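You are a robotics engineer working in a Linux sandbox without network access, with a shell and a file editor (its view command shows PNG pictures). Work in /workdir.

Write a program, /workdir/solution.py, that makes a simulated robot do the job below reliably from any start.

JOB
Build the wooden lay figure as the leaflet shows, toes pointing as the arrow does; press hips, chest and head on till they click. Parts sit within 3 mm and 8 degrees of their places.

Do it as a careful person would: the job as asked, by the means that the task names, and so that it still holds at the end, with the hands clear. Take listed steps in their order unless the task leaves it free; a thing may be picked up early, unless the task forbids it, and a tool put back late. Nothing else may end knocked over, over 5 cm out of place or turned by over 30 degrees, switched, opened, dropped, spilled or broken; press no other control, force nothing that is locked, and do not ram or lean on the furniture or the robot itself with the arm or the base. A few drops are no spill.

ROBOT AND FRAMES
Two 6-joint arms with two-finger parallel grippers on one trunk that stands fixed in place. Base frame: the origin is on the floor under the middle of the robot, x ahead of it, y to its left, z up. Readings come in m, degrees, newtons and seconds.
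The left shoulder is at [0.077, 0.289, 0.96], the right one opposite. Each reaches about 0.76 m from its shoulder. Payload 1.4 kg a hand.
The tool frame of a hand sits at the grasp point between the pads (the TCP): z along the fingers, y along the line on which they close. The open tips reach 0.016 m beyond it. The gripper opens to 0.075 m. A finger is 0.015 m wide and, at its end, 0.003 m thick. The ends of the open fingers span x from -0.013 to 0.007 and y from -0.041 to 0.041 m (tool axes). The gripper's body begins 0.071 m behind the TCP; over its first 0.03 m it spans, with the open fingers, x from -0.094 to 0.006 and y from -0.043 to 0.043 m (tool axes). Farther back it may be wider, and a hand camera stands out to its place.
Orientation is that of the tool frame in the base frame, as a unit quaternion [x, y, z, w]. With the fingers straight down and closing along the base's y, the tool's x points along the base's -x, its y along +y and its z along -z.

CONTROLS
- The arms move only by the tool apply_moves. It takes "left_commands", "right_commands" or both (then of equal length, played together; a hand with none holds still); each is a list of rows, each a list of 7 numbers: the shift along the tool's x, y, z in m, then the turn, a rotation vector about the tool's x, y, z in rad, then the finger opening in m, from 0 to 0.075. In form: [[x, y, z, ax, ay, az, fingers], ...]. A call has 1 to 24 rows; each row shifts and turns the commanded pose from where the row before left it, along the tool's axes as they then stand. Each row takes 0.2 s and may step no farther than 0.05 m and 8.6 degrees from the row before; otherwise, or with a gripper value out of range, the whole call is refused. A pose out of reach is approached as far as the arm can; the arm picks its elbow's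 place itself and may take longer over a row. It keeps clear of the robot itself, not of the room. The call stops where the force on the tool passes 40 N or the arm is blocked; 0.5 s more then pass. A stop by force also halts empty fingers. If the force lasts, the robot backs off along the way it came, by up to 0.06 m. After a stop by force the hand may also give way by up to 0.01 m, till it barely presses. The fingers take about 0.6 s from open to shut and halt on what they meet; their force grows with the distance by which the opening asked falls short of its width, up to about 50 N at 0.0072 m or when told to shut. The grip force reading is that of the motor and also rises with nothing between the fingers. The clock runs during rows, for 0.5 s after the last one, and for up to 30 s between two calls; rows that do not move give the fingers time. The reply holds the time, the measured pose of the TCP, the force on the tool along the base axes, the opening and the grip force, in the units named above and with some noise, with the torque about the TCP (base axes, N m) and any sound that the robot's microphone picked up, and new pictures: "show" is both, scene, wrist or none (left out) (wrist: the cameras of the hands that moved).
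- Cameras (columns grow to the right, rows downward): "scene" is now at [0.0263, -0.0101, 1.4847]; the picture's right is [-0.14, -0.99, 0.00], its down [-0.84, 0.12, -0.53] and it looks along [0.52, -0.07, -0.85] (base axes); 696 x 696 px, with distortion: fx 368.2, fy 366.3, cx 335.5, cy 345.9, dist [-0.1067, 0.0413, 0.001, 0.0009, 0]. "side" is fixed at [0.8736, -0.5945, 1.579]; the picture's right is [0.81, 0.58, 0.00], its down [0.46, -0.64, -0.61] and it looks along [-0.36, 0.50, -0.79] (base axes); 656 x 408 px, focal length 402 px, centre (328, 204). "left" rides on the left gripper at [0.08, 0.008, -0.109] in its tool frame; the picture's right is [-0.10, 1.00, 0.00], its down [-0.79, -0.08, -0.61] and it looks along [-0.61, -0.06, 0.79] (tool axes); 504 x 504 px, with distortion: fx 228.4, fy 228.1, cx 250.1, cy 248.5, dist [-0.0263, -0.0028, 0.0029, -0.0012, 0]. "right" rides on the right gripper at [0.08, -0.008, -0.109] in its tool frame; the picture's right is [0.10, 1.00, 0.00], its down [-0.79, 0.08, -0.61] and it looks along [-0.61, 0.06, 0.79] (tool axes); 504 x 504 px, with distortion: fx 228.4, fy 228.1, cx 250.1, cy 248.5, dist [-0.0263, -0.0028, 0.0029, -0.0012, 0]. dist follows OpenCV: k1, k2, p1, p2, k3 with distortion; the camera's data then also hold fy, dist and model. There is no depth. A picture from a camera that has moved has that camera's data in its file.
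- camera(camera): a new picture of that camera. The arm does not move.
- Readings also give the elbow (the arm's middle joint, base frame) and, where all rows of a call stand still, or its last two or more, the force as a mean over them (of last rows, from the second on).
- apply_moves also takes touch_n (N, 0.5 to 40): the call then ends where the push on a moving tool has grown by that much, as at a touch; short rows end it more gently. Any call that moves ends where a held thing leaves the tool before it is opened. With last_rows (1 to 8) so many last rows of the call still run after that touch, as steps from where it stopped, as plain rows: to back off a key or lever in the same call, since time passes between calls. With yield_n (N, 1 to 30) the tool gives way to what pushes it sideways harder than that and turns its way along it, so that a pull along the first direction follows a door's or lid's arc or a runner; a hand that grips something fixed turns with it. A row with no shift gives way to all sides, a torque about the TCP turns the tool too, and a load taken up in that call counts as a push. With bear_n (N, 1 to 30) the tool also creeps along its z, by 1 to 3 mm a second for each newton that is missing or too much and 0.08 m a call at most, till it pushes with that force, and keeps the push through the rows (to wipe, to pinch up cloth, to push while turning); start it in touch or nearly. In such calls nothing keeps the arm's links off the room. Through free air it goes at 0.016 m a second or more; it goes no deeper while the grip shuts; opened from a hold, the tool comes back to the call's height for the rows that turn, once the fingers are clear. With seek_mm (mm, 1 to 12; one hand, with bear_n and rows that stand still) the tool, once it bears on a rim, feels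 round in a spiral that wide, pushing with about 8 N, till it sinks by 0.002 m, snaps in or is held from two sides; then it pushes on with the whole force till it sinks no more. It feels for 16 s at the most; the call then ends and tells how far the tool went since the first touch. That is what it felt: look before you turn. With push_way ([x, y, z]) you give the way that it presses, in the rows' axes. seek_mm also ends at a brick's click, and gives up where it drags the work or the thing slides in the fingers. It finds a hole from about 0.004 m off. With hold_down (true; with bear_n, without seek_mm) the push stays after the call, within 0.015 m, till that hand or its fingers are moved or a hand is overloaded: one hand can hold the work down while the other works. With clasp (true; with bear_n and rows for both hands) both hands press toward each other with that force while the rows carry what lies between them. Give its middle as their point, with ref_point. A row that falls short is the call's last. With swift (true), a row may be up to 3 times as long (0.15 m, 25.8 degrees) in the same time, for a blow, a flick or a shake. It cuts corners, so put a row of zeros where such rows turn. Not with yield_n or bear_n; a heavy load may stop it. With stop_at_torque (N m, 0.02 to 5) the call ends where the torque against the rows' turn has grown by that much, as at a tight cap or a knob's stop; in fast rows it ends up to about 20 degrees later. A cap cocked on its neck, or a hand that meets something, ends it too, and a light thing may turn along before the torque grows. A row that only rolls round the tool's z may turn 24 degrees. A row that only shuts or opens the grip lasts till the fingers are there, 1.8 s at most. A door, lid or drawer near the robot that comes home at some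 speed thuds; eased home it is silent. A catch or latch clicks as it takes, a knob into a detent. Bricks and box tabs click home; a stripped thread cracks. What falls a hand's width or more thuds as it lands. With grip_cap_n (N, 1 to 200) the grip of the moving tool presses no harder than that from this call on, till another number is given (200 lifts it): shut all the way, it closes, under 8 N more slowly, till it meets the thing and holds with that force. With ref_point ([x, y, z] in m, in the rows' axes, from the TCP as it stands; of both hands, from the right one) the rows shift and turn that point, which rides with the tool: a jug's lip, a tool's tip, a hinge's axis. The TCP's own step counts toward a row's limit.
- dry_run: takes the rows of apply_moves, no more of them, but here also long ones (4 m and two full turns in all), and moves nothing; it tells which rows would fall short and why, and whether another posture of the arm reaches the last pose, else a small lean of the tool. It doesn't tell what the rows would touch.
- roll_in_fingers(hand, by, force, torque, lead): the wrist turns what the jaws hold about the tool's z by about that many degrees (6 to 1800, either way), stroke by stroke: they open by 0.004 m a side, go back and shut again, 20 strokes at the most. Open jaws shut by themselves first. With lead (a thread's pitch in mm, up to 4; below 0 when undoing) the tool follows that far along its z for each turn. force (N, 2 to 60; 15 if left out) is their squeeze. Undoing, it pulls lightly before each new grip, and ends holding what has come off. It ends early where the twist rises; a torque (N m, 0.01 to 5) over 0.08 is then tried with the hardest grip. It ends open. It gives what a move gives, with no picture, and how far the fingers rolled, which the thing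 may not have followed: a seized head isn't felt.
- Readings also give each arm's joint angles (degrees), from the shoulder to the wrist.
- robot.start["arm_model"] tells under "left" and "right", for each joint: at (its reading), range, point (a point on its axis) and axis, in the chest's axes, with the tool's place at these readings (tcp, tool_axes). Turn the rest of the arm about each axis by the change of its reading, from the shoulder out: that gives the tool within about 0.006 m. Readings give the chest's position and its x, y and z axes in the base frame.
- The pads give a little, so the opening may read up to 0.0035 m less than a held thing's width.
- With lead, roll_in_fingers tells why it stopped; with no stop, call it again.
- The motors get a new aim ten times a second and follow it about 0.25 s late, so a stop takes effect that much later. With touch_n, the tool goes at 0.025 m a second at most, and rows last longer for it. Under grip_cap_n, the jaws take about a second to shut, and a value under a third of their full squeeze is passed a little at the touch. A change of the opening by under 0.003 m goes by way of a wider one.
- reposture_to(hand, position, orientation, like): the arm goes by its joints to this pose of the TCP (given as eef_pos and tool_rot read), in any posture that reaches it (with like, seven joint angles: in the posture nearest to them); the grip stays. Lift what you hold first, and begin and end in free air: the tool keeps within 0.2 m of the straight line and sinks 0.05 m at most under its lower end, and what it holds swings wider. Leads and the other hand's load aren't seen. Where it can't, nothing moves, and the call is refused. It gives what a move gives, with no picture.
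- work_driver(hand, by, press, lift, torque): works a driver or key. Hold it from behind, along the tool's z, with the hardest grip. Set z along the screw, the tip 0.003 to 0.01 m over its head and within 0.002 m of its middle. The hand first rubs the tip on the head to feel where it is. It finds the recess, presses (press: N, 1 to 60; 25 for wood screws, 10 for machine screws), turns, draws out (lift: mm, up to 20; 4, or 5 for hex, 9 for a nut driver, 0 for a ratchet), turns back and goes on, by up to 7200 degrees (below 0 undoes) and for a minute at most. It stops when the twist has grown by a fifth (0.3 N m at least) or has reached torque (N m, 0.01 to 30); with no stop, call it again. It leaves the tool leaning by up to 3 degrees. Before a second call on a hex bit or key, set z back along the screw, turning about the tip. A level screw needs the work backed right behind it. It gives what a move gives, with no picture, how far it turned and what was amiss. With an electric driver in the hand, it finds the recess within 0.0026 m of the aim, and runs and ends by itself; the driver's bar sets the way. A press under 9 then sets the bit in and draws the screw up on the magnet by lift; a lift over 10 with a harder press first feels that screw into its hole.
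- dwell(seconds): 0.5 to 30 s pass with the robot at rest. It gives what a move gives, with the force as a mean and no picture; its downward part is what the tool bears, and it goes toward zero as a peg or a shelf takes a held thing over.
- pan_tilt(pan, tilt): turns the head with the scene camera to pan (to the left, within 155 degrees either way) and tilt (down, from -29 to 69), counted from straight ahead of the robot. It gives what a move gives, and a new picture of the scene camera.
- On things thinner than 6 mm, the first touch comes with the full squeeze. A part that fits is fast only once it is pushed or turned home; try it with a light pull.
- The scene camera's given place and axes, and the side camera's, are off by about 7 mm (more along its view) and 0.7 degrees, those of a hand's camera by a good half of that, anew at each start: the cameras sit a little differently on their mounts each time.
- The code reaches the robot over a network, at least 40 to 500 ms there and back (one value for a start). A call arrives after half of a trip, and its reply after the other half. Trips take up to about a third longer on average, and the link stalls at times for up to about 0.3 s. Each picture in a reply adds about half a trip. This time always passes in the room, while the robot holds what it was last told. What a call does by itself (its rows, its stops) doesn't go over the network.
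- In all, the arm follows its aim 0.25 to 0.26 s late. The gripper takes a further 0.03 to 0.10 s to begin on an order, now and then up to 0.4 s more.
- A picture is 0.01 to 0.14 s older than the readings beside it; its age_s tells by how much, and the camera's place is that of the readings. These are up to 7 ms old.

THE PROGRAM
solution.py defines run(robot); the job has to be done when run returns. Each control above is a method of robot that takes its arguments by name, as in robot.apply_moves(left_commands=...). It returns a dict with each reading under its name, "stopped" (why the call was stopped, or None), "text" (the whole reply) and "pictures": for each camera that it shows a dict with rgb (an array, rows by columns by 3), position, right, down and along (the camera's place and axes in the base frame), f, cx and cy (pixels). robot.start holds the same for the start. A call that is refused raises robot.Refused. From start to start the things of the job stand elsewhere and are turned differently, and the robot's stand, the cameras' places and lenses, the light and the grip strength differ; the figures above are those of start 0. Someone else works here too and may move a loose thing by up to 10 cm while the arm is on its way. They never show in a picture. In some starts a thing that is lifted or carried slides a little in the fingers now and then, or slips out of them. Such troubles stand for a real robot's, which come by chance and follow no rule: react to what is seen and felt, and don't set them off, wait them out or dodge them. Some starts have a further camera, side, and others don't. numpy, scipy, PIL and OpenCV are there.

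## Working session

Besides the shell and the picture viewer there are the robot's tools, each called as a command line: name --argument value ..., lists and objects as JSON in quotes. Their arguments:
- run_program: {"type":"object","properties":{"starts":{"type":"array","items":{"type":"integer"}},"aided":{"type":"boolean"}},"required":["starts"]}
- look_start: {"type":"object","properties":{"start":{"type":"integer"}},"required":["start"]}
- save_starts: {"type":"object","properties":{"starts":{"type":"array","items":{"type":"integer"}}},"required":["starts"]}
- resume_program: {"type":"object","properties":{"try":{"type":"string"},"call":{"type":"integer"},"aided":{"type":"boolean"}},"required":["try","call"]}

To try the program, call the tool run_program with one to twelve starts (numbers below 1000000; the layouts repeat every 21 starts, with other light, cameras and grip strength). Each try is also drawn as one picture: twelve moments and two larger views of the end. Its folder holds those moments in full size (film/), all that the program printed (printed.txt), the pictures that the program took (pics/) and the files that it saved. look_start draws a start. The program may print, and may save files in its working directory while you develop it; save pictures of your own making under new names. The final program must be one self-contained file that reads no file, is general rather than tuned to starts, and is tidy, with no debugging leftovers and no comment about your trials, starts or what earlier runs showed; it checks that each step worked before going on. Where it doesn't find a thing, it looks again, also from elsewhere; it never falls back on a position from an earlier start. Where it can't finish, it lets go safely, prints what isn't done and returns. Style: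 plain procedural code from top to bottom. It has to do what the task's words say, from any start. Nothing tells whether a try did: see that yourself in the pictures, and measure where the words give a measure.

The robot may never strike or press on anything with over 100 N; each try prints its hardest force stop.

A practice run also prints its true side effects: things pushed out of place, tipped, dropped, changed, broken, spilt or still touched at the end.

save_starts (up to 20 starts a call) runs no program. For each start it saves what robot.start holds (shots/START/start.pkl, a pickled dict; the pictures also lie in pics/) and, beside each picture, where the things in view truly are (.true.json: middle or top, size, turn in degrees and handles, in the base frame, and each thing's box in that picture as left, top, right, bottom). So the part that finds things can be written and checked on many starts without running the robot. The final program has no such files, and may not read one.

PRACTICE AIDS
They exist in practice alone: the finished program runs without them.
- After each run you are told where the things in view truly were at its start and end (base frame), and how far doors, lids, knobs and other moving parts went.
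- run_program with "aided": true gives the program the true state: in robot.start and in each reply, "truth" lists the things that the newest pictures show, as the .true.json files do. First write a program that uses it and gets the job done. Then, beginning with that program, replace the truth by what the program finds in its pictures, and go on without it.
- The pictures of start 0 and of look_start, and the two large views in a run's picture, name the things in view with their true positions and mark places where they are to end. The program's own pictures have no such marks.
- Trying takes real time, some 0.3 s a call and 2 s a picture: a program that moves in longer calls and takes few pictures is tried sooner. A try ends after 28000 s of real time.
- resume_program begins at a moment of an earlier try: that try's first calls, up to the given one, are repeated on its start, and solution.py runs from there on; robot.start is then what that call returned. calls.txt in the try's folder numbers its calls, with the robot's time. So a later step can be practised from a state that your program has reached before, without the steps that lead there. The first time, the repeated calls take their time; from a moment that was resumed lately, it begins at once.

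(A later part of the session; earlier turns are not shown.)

View /workdir/view/a.png

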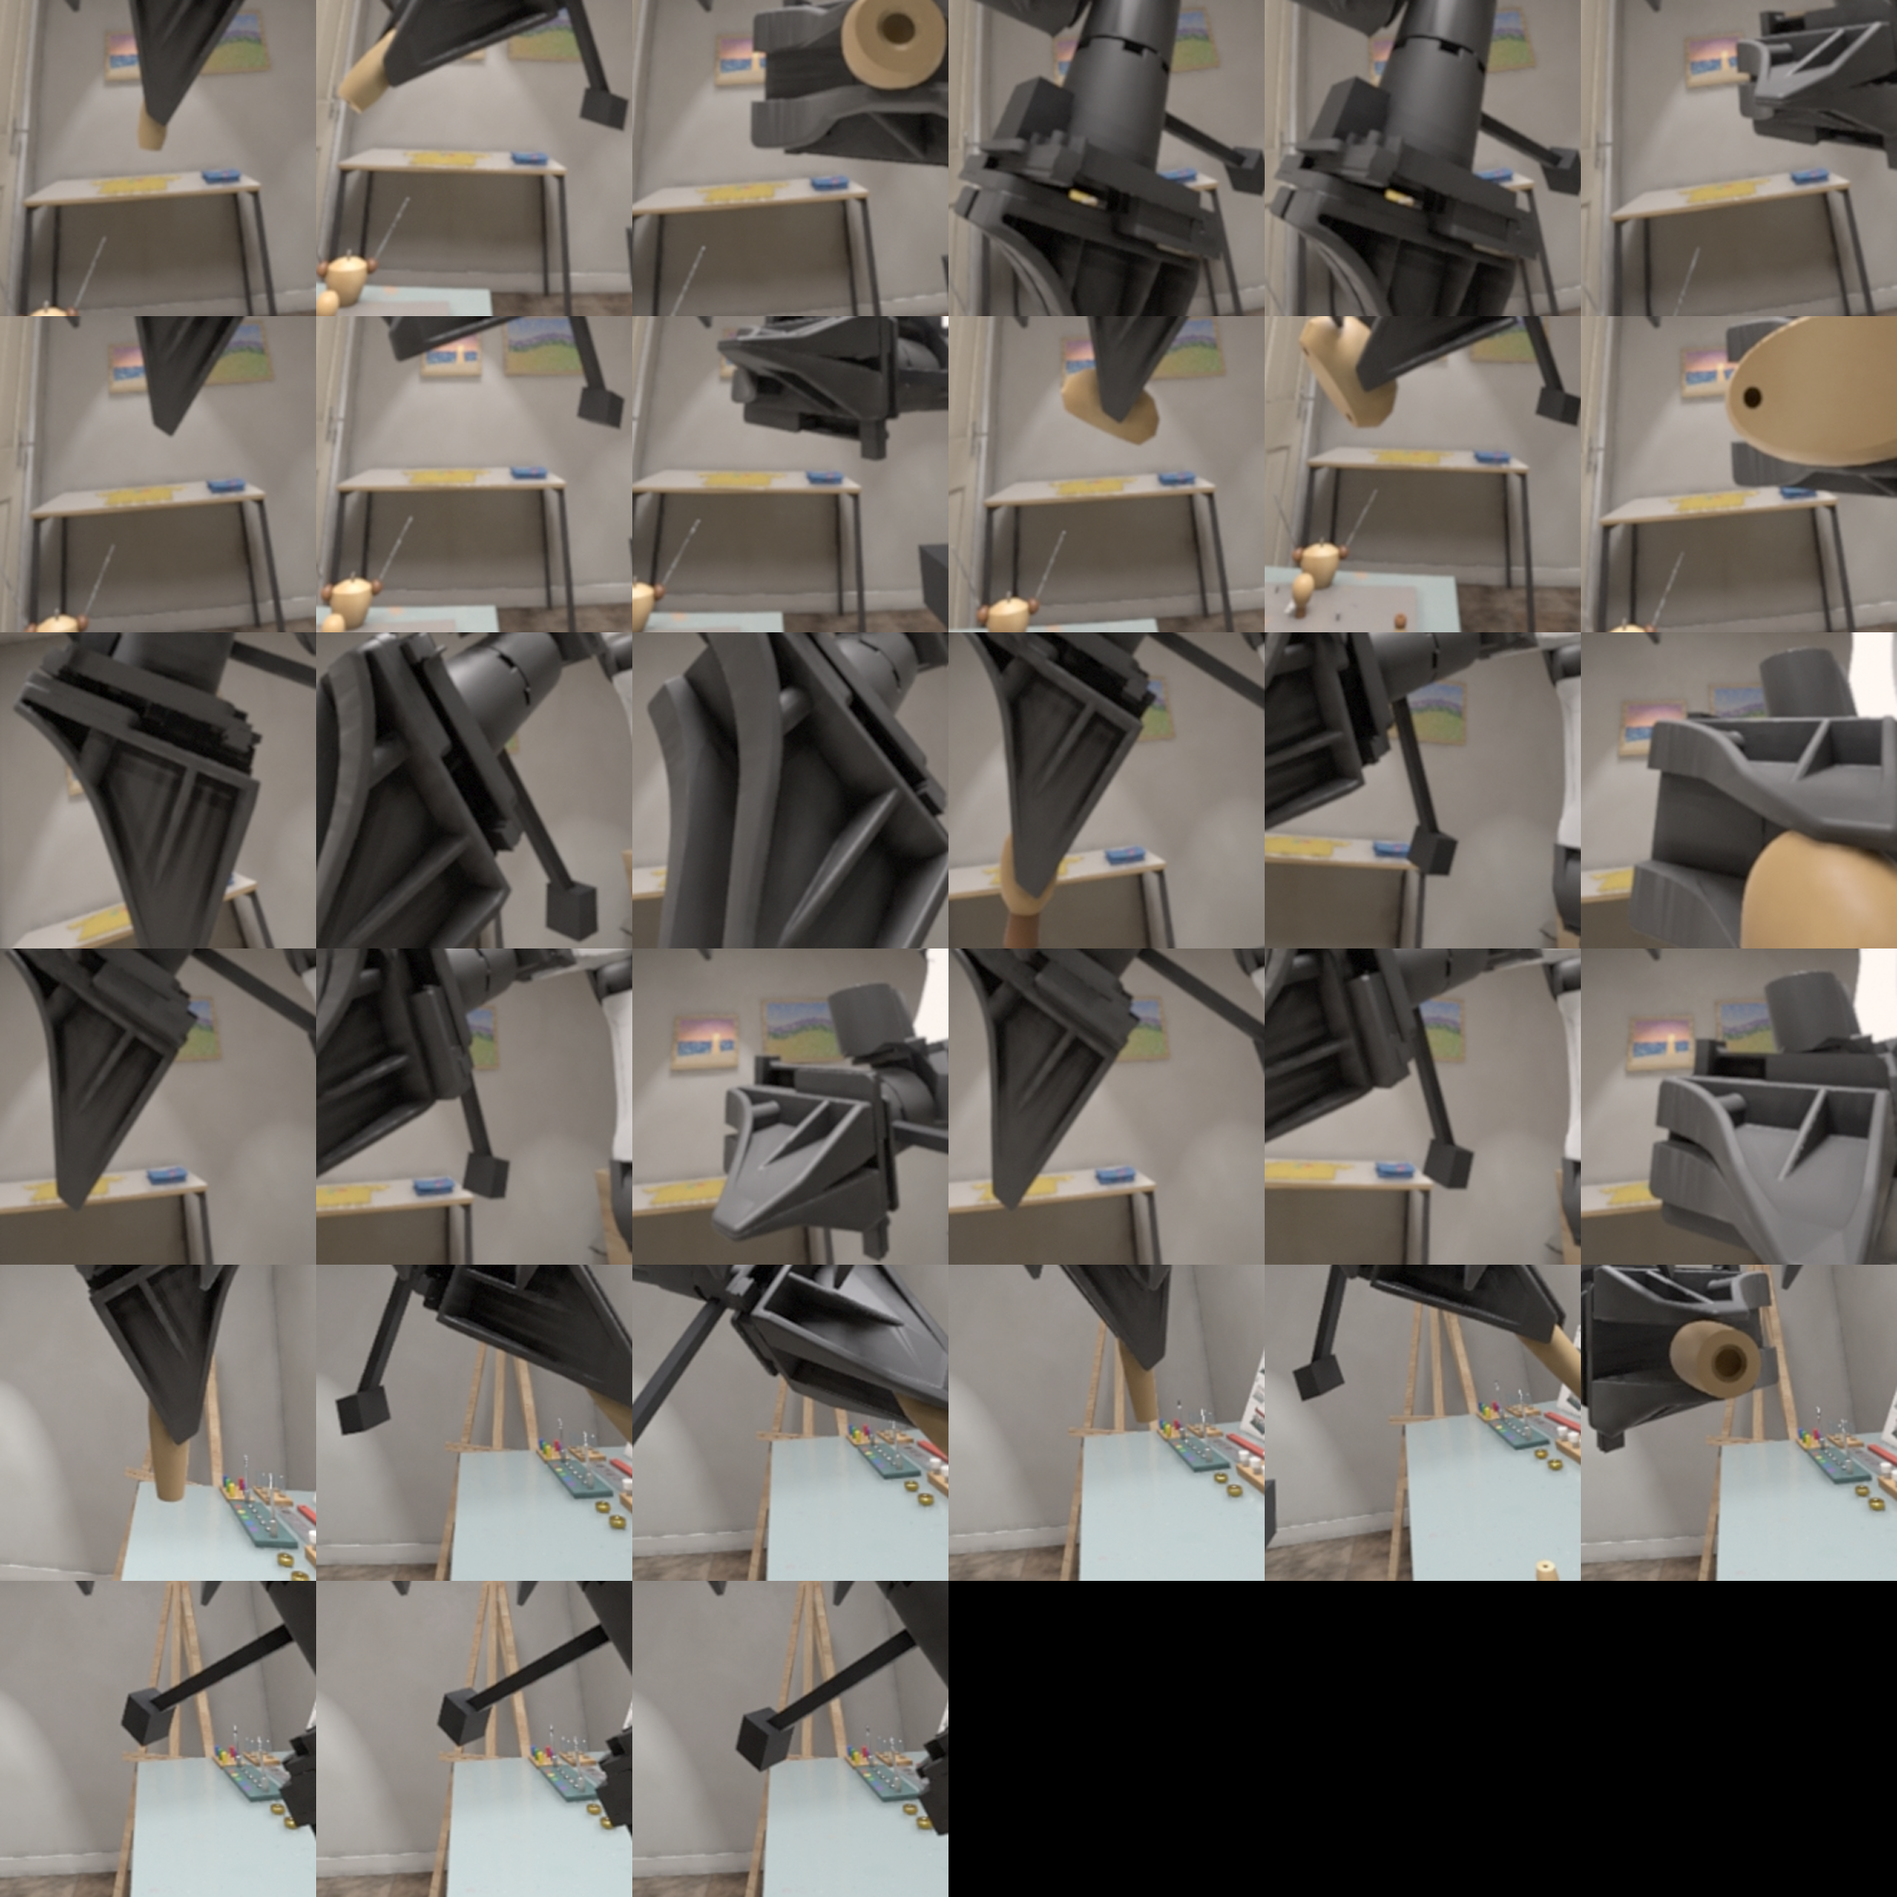

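View /workdir/view/b.png

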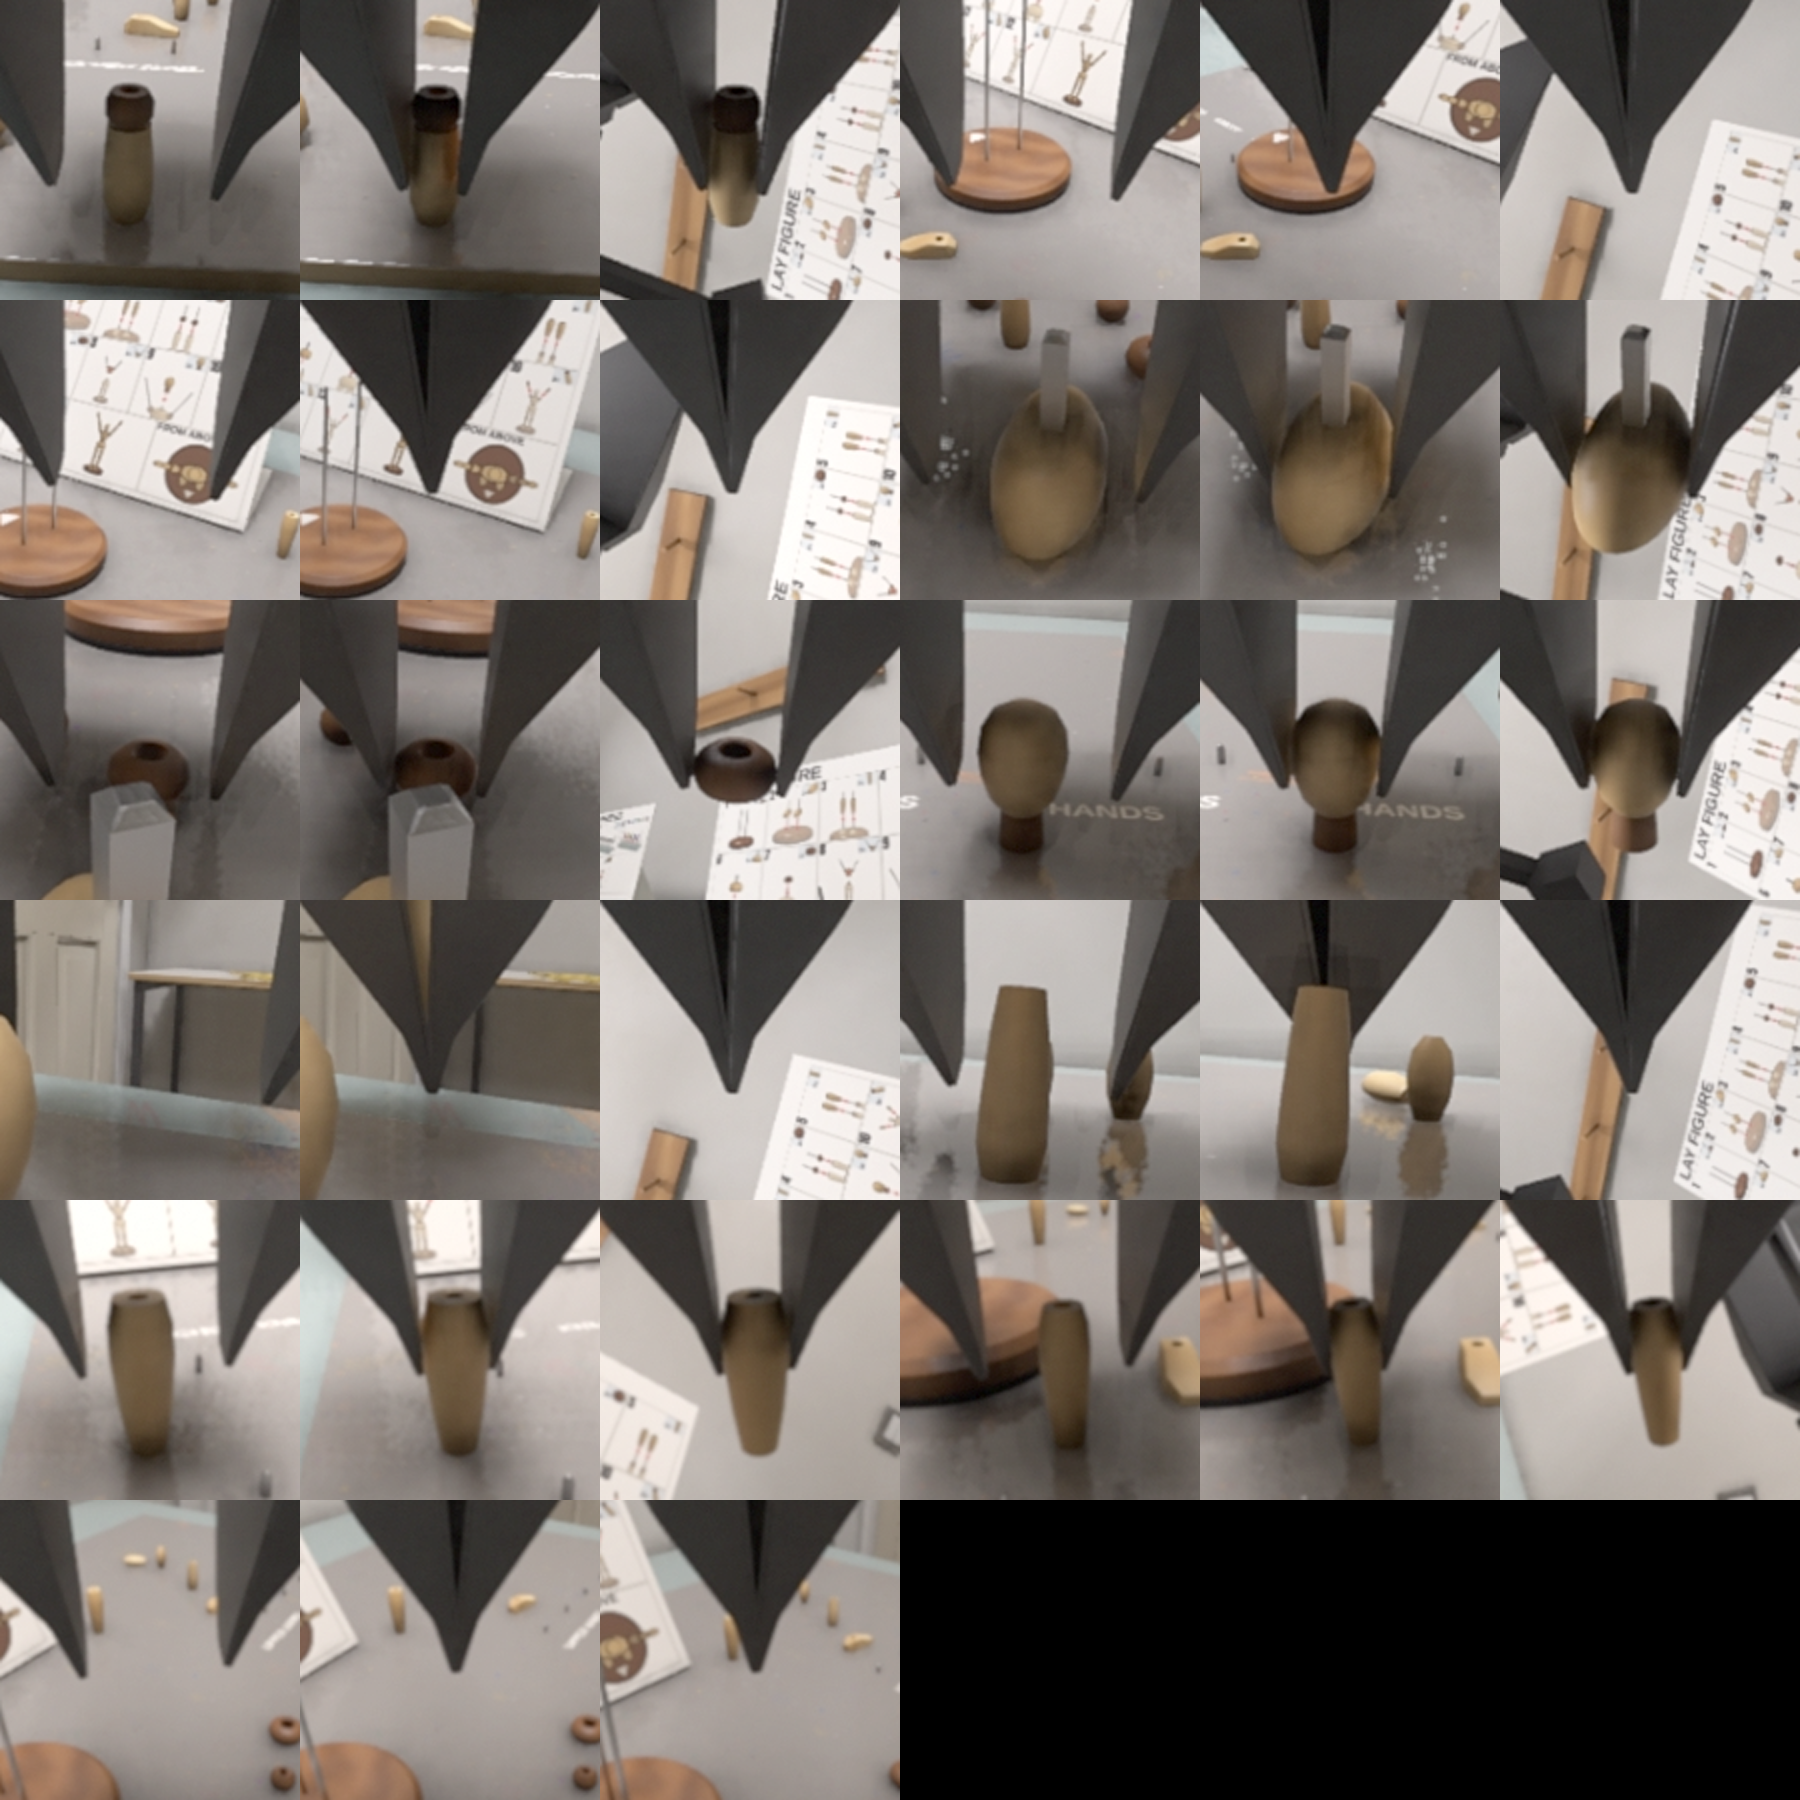

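```bash
cd /workdir; ls; ls dev tools runs; wc -l dev/*.py tools/*.py; cat dev/lib0.py
```

```text
dev
pics
runs
shots
solution.py
start0
tools
view
dev:
__pycache__
cal0.pkl
cal1.py
cal2.py
cal3.py
kin.py
lib0.py
vis0.py

runs:
002_start0
003_start0
004_start0
004_start13
004_start4
005_start0

tools:
mont.py
   22 dev/cal1.py
   49 dev/cal2.py
   36 dev/cal3.py
   15 dev/kin.py
  110 dev/lib0.py
  153 dev/vis0.py
   16 tools/mont.py
  401 total
import numpy as np, cv2, pickle, time
from scipy.spatial.transform import Rotation as Rot
UP = np.array([0., 0., 1.])
SIDE = {'left': -1, 'right': 1}
L1, L2, BEND, L3 = .264, .2521, np.radians(13.77), .074
TOOL = np.array([.0439, 0, .1663])
LO = np.radians([-148, -88, 2, -88, -88, -118]); HI = np.radians([148, 118, 175, 88, 88, 118])
CAM_AT = {'left': np.array([.08, .008, -.109]), 'right': np.array([.08, -.008, -.109])}
def unit(v):
    v = np.asarray(v, float); return v / np.linalg.norm(v, axis=-1, keepdims=True)
def rot(axis, deg):
    return Rot.from_rotvec(unit(axis) * np.radians(deg)).as_matrix()
def base(h): return np.array([.06, -.3 * SIDE[h], .96])
def fk(h, q):
    R1 = Rot.from_euler('z', q[0]).as_matrix(); phi = q[1] + q[2] + q[3]
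    r = .02 + L1*np.sin(q[1]) + L2*np.sin(q[1]+q[2]-BEND) + L3*np.sin(phi)
    z = L1*np.cos(q[1]) + L2*np.cos(q[1]+q[2]-BEND) + L3*np.cos(phi)
    R = R1 @ Rot.from_euler('YXZ', [phi, q[4], q[5]]).as_matrix()
    return base(h) + R1 @ [r, 0, z] + R @ TOOL, R
def ik(h, p, R):
    W = p - R @ TOOL - base(h)
    a1 = np.arctan2(W[1], W[0]); M = Rot.from_euler('z', -a1).as_matrix() @ R
    a5 = -np.arcsin(np.clip(M[1, 2], -1, 1)); phi = np.arctan2(M[0, 2], M[2, 2]); a6 = np.arctan2(M[1, 0], M[1, 1])
    if phi < -np.pi/2: phi += 2*np.pi
    r = np.hypot(W[0], W[1]) - .02 - L3*np.sin(phi); z = W[2] - L3*np.cos(phi)
    c = (r*r + z*z - L1*L1 - L2*L2) / (2*L1*L2)
    if abs(c) > 1: return None
    e = np.arccos(c); q2 = np.arctan2(r, z) - np.arctan2(L2*np.sin(e), L1 + L2*np.cos(e))
    q = np.array([a1, q2, e + BEND, phi - q2 - e - BEND, a5, a6])
    return q if np.all(q > LO) and np.all(q < HI) else None
def tool_frame(az, tilt, roll=0):
    return rot(UP, az) @ rot([0, 1, 0], 180 - tilt) @ rot(UP, roll)
S = {'log': [], 'npic': 0}
def init(robot):
    S['robot'] = robot; S['r'] = robot.start; S['open'] = {h: robot.start[h+'_opening'] for h in SIDE}
    S['open'] = {h: min(.075, v) for h, v in S['open'].items()}
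def note(r, tag):
    if 'time' in r: S['r'] = r
    e = {k: v for k, v in r.items() if k not in ('pictures', 'text')}; e['tag'] = tag; e['pictures'] = {}
    e['state'] = {k: v for k, v in S['r'].items() if k not in ('pictures', 'text', 'truth', 'arm_model')}
    for c, p in (r.get('pictures') or {}).items():
        n = f"p{S['npic']:03d}_{c}_{tag}.png"; S['npic'] += 1
        cv2.imwrite(n, p['rgb'][..., ::-1]); e['pictures'][c] = dict({k: v for k, v in p.items() if k != 'rgb'}, file=n)
    S['log'].append(e); pickle.dump(S['log'], open('log.pkl', 'wb'))
    return r
def pose(h):
    r = S['r']; return np.array(r[h+'_eef_pos']), Rot.from_quat(r[h+'_tool_rot']).as_matrix()
def joints(h):
    a = np.array(S['r'][h+'_joint angles']); s = SIDE[h]
    return np.radians([s*a[0], a[1], a[3], a[4], s*(a[5]-90), s*a[6]])
def rows_of(poses, op):
    out = []
    for (p0, R0), (p1, R1) in zip(poses, poses[1:]):
        out.append([*map(float, R0.T @ (p1 - p0)), *map(float, Rot.from_matrix(R0.T @ R1).as_rotvec()), float(op)])
    return out
def send(h, rows, tag='mv', **kw):
    for i in range(0, len(rows), 24):
        r = note(S['robot'].apply_moves(**{h+'_commands': rows[i:i+24]}, **kw), tag)
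        if r['stopped']: print('stopped', tag, r['stopped']); break
    return r
def jmove(h, p, R, op=None, step=.045, turn=8.):
    if op is not None: S['open'][h] = op
    q0 = joints(h); q1 = ik(h, np.asarray(p), R)
    if q1 is None: print('no ik', h, p); return None
    for n in range(1, 200):
        P = [pose(h)] + [fk(h, q0 + (q1-q0)*k/n) for k in range(1, n+1)]
        rows = np.array(rows_of(P, S['open'][h]))
        if np.linalg.norm(rows[:, :3], axis=1).max() < step and np.linalg.norm(rows[:, 3:6], axis=1).max() < np.radians(turn): break
    return send(h, rows.tolist())
def lmove(h, p, R=None, op=None, step=.04, turn=7., still=0, **kw):
    if op is not None: S['open'][h] = op
    p0, R0 = pose(h); R = R0 if R is None else R
    w = Rot.from_matrix(R0.T @ R).as_rotvec()
    n = int(max(1, np.ceil(np.linalg.norm(p - p0)/step), np.ceil(np.degrees(np.linalg.norm(w))/turn)))
    P = [(p0 + (p-p0)*k/n, R0 @ Rot.from_rotvec(w*k/n).as_matrix()) for k in range(n+1)]
    return send(h, rows_of(P, S['open'][h]) + [[0]*6 + [S['open'][h]]]*still, **kw)
def grip(h, op, **kw):
    S['open'][h] = op
    return send(h, [[0]*6 + [op]], tag='grip', **kw)
def shot(c, tag='pic'):
    return note(S['robot'].camera(camera=c), tag)['pictures'][c]
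def KD(c):
    return np.array([[c['f'], 0, c['cx']], [0, c.get('fy', c['f']), c['cy']], [0, 0, 1.]]), np.array(c.get('dist', [0]*5), float)
def cam_R(c): return np.array([c['right'], c['down'], c['along']], float).T
def project(c, P):
    K, D = KD(c); X = (np.atleast_2d(P) - c['position']) @ cam_R(c)
    return cv2.projectPoints(X.astype(float), np.zeros(3), np.zeros(3), K, D)[0][:, 0]
def ray(c, uv):
    K, D = KD(c); n = cv2.undistortPoints(np.array(uv, float).reshape(-1, 1, 2), K, D)[:, 0]
    return unit(np.c_[n, np.ones(len(n))] @ cam_R(c).T)
def on_plane(c, uv, z):
    d = ray(c, uv); p = np.array(c['position']); return p + d * ((z - p[2]) / d[:, 2])[:, None]
# dev-only: calibration of start 0
OFF = {'left': np.array([.0076,.0232,-.0146,.0353,.0036,.061]), 'right': np.array([.0005,-.0036,.015,-.0378,-.0038,.018])}
def to_read(h, p, R):
    q = ik(h, np.asarray(p), R)
    if q is None: print('no ik', h, p); return None
    return fk(h, q - OFF[h])
def true_pose(h):
    q = ik(h, *pose(h)); return fk(h, q + OFF[h])
def tj(h, p, R, op=None):
    t = to_read(h, p, R)
    return t and jmove(h, *t, op)
def tl(h, p, R, op=None, tol=.0012, n=3, **kw):
    t = to_read(h, p, R)
    if not t: return None
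    for k in range(n):
        r = lmove(h, *t, op, **kw)
        if r['stopped'] or np.linalg.norm(pose(h)[0] - t[0]) < tol: break
    return r
```

```bash
cd /workdir; cat dev/vis0.py; cat tools/mont.py
```

```text
import numpy as np, cv2, pickle
from scipy.spatial.transform import Rotation as Rot
from lib0 import *
cv2.setNumThreads(1); BIAS = .5
def turned(profile, squash=1., at=(0,0,0), n=32, step=2.):
    z, r = np.array(profile, float).T
    zz = np.unique(np.r_[z, np.arange(z[0], z[-1], step)]); rr = np.interp(zz, z, r)
    a = np.arange(n) * 2*np.pi/n
    V = np.stack([np.outer(rr, np.cos(a)), np.outer(rr*squash, np.sin(a)), np.repeat(zz[:, None], n, 1)], -1).reshape(-1, 3)
    return (V + at) / 1000
def ball(r, z0, z1, zc, rz=None):
    z = np.linspace(z0, z1, 9); rz = rz or r
    return list(zip(z, r*np.sqrt(np.maximum(1 - ((z-zc)/rz)**2, 0))))
PROF = {
 'thigh': [(0,7.3),(20,9.6),(40,11),(48,10.3),(54,8.8)],
 'shin': [(0,5.6),(18,7.4),(34,8.5),(43,8.2),(49,7.3)],
 'knee': ball(9,0,14,7),
 'waist': ball(13.5,0,14,7,9.5),
 'upper': [(0,6.3),(5,7.6),(10,8),(20,7.4),(31,5.8)],
 'elbow': ball(7,31,42,36.5),
 'fore': [(0,5.6),(4,6.7),(8,7),(20,6.2),(35,4.5)],
 'hand': [(0,4.8),(6,7.3),(15,9),(22,7.8),(27,4.8),(29,2.5)],
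 'disc': [(0,62),(12,62),(15,59)],
}
def build():
    M = {k: [turned(PROF[k])] for k in ('thigh','shin','knee','waist','fore')}
    M['upper'] = [turned(PROF['upper']), turned(PROF['elbow'])]
    M['hand'] = [turned(PROF['hand'], 13/18)]
    M['stand'] = [turned(PROF['disc'], n=96, step=20)]
    foot = [(-21,6.5,0),(-21,6.5,9),(-17,7,13),(-3,8.3,13),(6,9,8),(6,9,0),(21,4.5,0),(21,4.5,5)]
    M['foot'] = [np.array([(s*w, y, z) for y, w, z in foot for s in (-1, 1)])/1000]
    return M
MODEL = build()
KIND = {'figure stand':'stand','waist ball':'waist','wooden foot':'foot','wooden shin':'shin','knee ball':'knee','wooden thigh':'thigh','wooden upper arm':'upper','wooden forearm':'fore','wooden hand':'hand'}
def thing_from_truth(t):
    return dict(kind=KIND[t['name']], p=np.array([t['centre'][0], t['centre'][1], t['foot_top_z'][0]]), R=rot(UP, t['yaw']), tilt=t['tilt'])
def make_view(c, rgb):
    im = rgb.astype(np.float32) + 2
    L = np.log(cv2.GaussianBlur(im, (0,0), .6)); a = L[...,0]-L[...,1]; b = L[...,1]-L[...,2]
    ok = im.mean(2) > 50
    H, ea, eb = np.histogram2d(a[ok], b[ok], bins=60, range=[[-.3,.3],[-.3,.3]])
    H = cv2.GaussianBlur(H, (0,0), 1); i, j = np.unravel_index(H.argmax(), H.shape); a0, b0 = ea[i]+.005, eb[j]+.005
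    wb = im * np.exp([-a0, 0, b0]).astype(np.float32)
    warm = wb[...,0] - wb[...,2]
    sat = cv2.GaussianBlur(warm, (0,0), .6) / (cv2.GaussianBlur(wb[...,0] + wb[...,2], (0,0), .6) + 12)
    U, _, Vt = np.linalg.svd(cam_R(c))
    return dict(p=np.array(c['position'], float), R=U@Vt, f=np.array([c['f'], c.get('fy', c['f'])]), c=np.array([c['cx'], c['cy']]), dist=np.array(c.get('dist', [0]*5), float), warm=warm, sat=sat, rgb=rgb, wb=wb)
def proj(v, X):
    C = (X - v['p']) @ v['R']; n = C[:, :2] / np.maximum(C[:, 2:], 1e-3)
    k1, k2, p1, p2, _ = v['dist']; x, y = n.T; r2 = np.minimum(x*x + y*y, 3.); g = 1 + k1*r2 + k2*r2*r2
    return np.c_[x*g + 2*p1*x*y + p2*(r2 + 2*x*x), y*g + p1*(r2 + 2*y*y) + 2*p2*x*y] * v['f'] + v['c'], C[:, 2]
def rays(v, uv):
    K = np.array([[v['f'][0],0,v['c'][0]],[0,v['f'][1],v['c'][1]],[0,0,1]])
    n = cv2.undistortPoints(np.array(uv, float).reshape(-1,1,2), K, v['dist'])[:,0]
    return unit(np.c_[n, np.ones(len(n))] @ v['R'].T)
def outline(v, V, gap=2.):
    uv, z = proj(v, V)
    if z.min() < .015: return None
    h, w = v['warm'].shape
    if uv[:,0].max() < 0 or uv[:,1].max() < 0 or uv[:,0].min() > w or uv[:,1].min() > h: return None
    i = cv2.convexHull(uv.astype(np.float32), returnPoints=False)[:,0]; j = np.roll(i, -1)
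    e = uv[j] - uv[i]; l = np.hypot(*e.T) + 1e-9; s = np.r_[0, np.cumsum(l)]
    n = int(np.clip(s[-1]/gap, 10, 90)); t = (np.arange(n) + .5) * s[-1]/n
    k = np.searchsorted(s, t) - 1; f = ((t - s[k]) / l[k])[:, None]
    f3 = f/z[j[k], None] / (f/z[j[k], None] + (1-f)/z[i[k], None])
    X = V[i[k]]*(1-f3) + V[j[k]]*f3
    return dict(X=X, uv=proj(v, X)[0], n=np.c_[e[k,1], -e[k,0]]/l[k,None], hull=uv[i], z=z.mean())
def inside(hull, uv):
    e = np.roll(hull, -1, 0) - hull; n = np.c_[e[:,1], -e[:,0]] / (np.hypot(*e.T)[:,None] + 1e-9)
    return -(uv @ n.T - (hull*n).sum(1)).max(1)
def sample(img, uv):
    uv = uv.astype(np.float32)
    return cv2.remap(img, uv[...,0], uv[...,1], cv2.INTER_LINEAR, borderMode=cv2.BORDER_REPLICATE)
def edges(v, uv, n, reach):
    t = np.arange(-reach-3, reach+3.01, .5)
    P = uv[:,None] + n[:,None]*t[None,:,None]
    W = sample(v['warm'], P); Sa = sample(v['sat'], P)
    step = (Sa[:, :-12] + Sa[:, 2:-10] - Sa[:, 10:-2] - Sa[:, 12:]) / 2
    step = np.minimum(step, .3) * (W[:, 2:-10] - W[:, 10:-2] > 3) + .1*(Sa[:, 4:-8] - Sa[:, 8:-4])
    g = np.maximum(W[:, 5:-7] - W[:, 7:-5], 0); g = g / (g.max(1, keepdims=True) + 1)
    tt = t[6:-6]; k = np.argmax(step * (.3 + g) * (1 - .3*(tt/(reach+1))**2), 1); r = np.arange(len(k))
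    win = k[:,None] + 6 + np.arange(-4, 5); G = np.maximum(W[r[:,None], win-1] - W[r[:,None], win+1], 0)**2
    d = (G * t[win]).sum(1) / (G.sum(1) + 1e-6)
    h, w = v['warm'].shape
    ok = (step[r, k] > .08) & (uv > 3).all(1) & (uv[:,0] < w-4) & (uv[:,1] < h-4)
    return d + BIAS, ok
def measure(v, things, reach):
    O = [(i, outline(v, V @ t['R'].T + t['p'])) for i, t in enumerate(things) for V in MODEL[t['kind']]]
    O = [(i, o) for i, o in O if o]; out = []
    for i, o in O:
        keep = np.ones(len(o['uv']), bool); lo, hi = o['hull'].min(0)-4, o['hull'].max(0)+4
        for j, q in O:
            if q is not o and (q['hull'].min(0) < hi).all() and (q['hull'].max(0) > lo).all(): keep &= inside(q['hull'], o['uv']) < (-1 if i == j else -3)
        if keep.sum() < 3: continue
        d, ok = edges(v, o['uv'][keep], o['n'][keep], reach)
        if ok.sum() > 2: out.append((i, o['X'][keep][ok], o['n'][keep][ok], d[ok], o['uv'][keep][ok]))
    return out
def pull(v, X, n):
    C = (X - v['p']) @ v['R']; z = C[:, 2]; nf = n * v['f']
    return np.c_[nf[:,0]/z, nf[:,1]/z, -(nf[:,0]*C[:,0] + nf[:,1]*C[:,1])/z**2] @ v['R'].T
def expm(w): return Rot.from_rotvec(w).as_matrix()
def logm(R): return Rot.from_matrix(R).as_rotvec()
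def adjust(views, things, reaches=(6,4,3,2,2,2)):
    B = views + things; N = 6*len(B)
    for b in B: b.setdefault('p0', b['p'].copy()); b.setdefault('R0', b['R'].copy())
    for reach in reaches:
        H = np.zeros((N, N)); g = np.zeros(N); res = []
        for a, b in enumerate(B):
            w = 1/np.array(b['sig'])**2; s = slice(6*a, 6*a+6)
            H[s, s] += np.diag(w); g[s] += w * np.r_[b['p0'] - b['p'], logm(b['R0'] @ b['R'].T)]
        for a, v in enumerate(views):
            v['m'] = measure(v, things, reach)
            for i, X, n, d, uv in v['m']:
                G = pull(v, X, n); J = np.c_[-G, -np.cross(X - v['p'], G), G, np.cross(X - things[i]['p'], G)]
                w = 1/(1 + (d/(reach/4))**2) / .7**2; ix = np.r_[6*a:6*a+6, 6*(len(views)+i):6*(len(views)+i)+6]
                H[np.ix_(ix, ix)] += J.T @ (J*w[:,None]); g[ix] += J.T @ (w*d); res.append(d)
        x = np.linalg.solve(H, g)
        for a, b in enumerate(B): b['p'] = b['p'] + x[6*a:6*a+3]; b['R'] = expm(x[6*a+3:6*a+6]) @ b['R']
    res = np.concatenate(res)
    return len(res), np.median(res), np.median(np.abs(res)), np.sqrt(np.diag(np.linalg.inv(H))).reshape(-1, 6)
def blobs(v, thr=.14):
    n, lab, st, cen = cv2.connectedComponentsWithStats((v['sat'] > thr).astype(np.uint8))
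    k = (st[:,4] > 6) & (st[:,4] < 20000); k[0] = False
    return cen[k], st[k,4]
def coarse(v, things):
    cen, area = blobs(v); D = rays(v, cen)
    X = np.array([np.vstack(MODEL[t['kind']]).mean(0) @ t['R'].T + t['p'] for t in things])
    E = unit(X - v['p']); best = (-1, None)
    for i in range(len(E)):
        for j in np.nonzero(D @ E[i] > np.cos(np.radians(10)))[0]:
            R = expm(np.cross(D[j], E[i]))
            for tol in (3, 2, 1.5):
                C = (D @ R.T) @ E.T; m = C.argmax(0); ok = C.max(0) > np.cos(np.radians(tol))
                if ok.sum() >= 3: R = Rot.align_vectors(E[ok], D[m[ok]])[0].as_matrix()
            ang = np.degrees(np.arccos(np.minimum(((D @ R.T) @ E.T).max(0), 1))); sc = np.exp(-ang**2/2).sum()
            if sc > best[0]: best = (sc, R)
    if best[1] is not None: v['R'] = best[1] @ v['R']
    return best[0]
def draw(v, things, k=2, extra=()):
    im = cv2.resize((255*(v['rgb'][..., ::-1]/255.)**.7).astype(np.uint8), None, fx=k, fy=k, interpolation=cv2.INTER_CUBIC)
    for t in things:
        for V in MODEL[t['kind']]:
            o = outline(v, V @ t['R'].T + t['p'])
            if o: cv2.polylines(im, [np.round(((o['hull']+.5)*k-.5)*16).astype(np.int32)], True, (0,255,0), 1, cv2.LINE_AA, 4)
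    return im
def load(run):
    log = pickle.load(open(run+'/log.pkl','rb')); V = []
    for e in log:
        for c, p in e['pictures'].items():
            v = dict(cam=c, tag=e['tag'], state=e['state'], c=p, file=run+'/'+p['file']); V.append(v)
    return log, V
def view_of(e):
    v = make_view(e['c'], cv2.imread(e['file'])[..., ::-1]); v.update(cam=e['cam'], tag=e['tag'], state=e['state'], file=e['file']); v['p0'] = v['p'].copy(); v['R0'] = v['R'].copy(); return v
import sys, cv2, numpy as np
def mont(ims, cols, out, scale=1.0):
    h=max(i.shape[0] for i in ims); w=max(i.shape[1] for i in ims)
    rows=(len(ims)+cols-1)//cols
    M=np.zeros((rows*h,cols*w,3),np.uint8)
    for k,i in enumerate(ims):
        M[(k//cols)*h:(k//cols)*h+i.shape[0],(k%cols)*w:(k%cols)*w+i.shape[1]]=i
    if scale!=1: M=cv2.resize(M,None,fx=scale,fy=scale,interpolation=cv2.INTER_CUBIC if scale>1 else cv2.INTER_AREA)
    cv2.imwrite(out,M)
def crop(f, cx, cy, r, size=380, flip=True, gamma=1.0):
    im=cv2.imread(f) if isinstance(f,str) else f
    if flip: im=im[::-1,::-1]
    im=cv2.copyMakeBorder(im,r,r,r,r,0); cx=int(cx); cy=int(cy)
    c=im[cy:cy+2*r,cx:cx+2*r]
    if gamma!=1: c=(255*(c/255.)**gamma).astype(np.uint8)
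    return cv2.resize(c,(size,size),interpolation=cv2.INTER_CUBIC)
```

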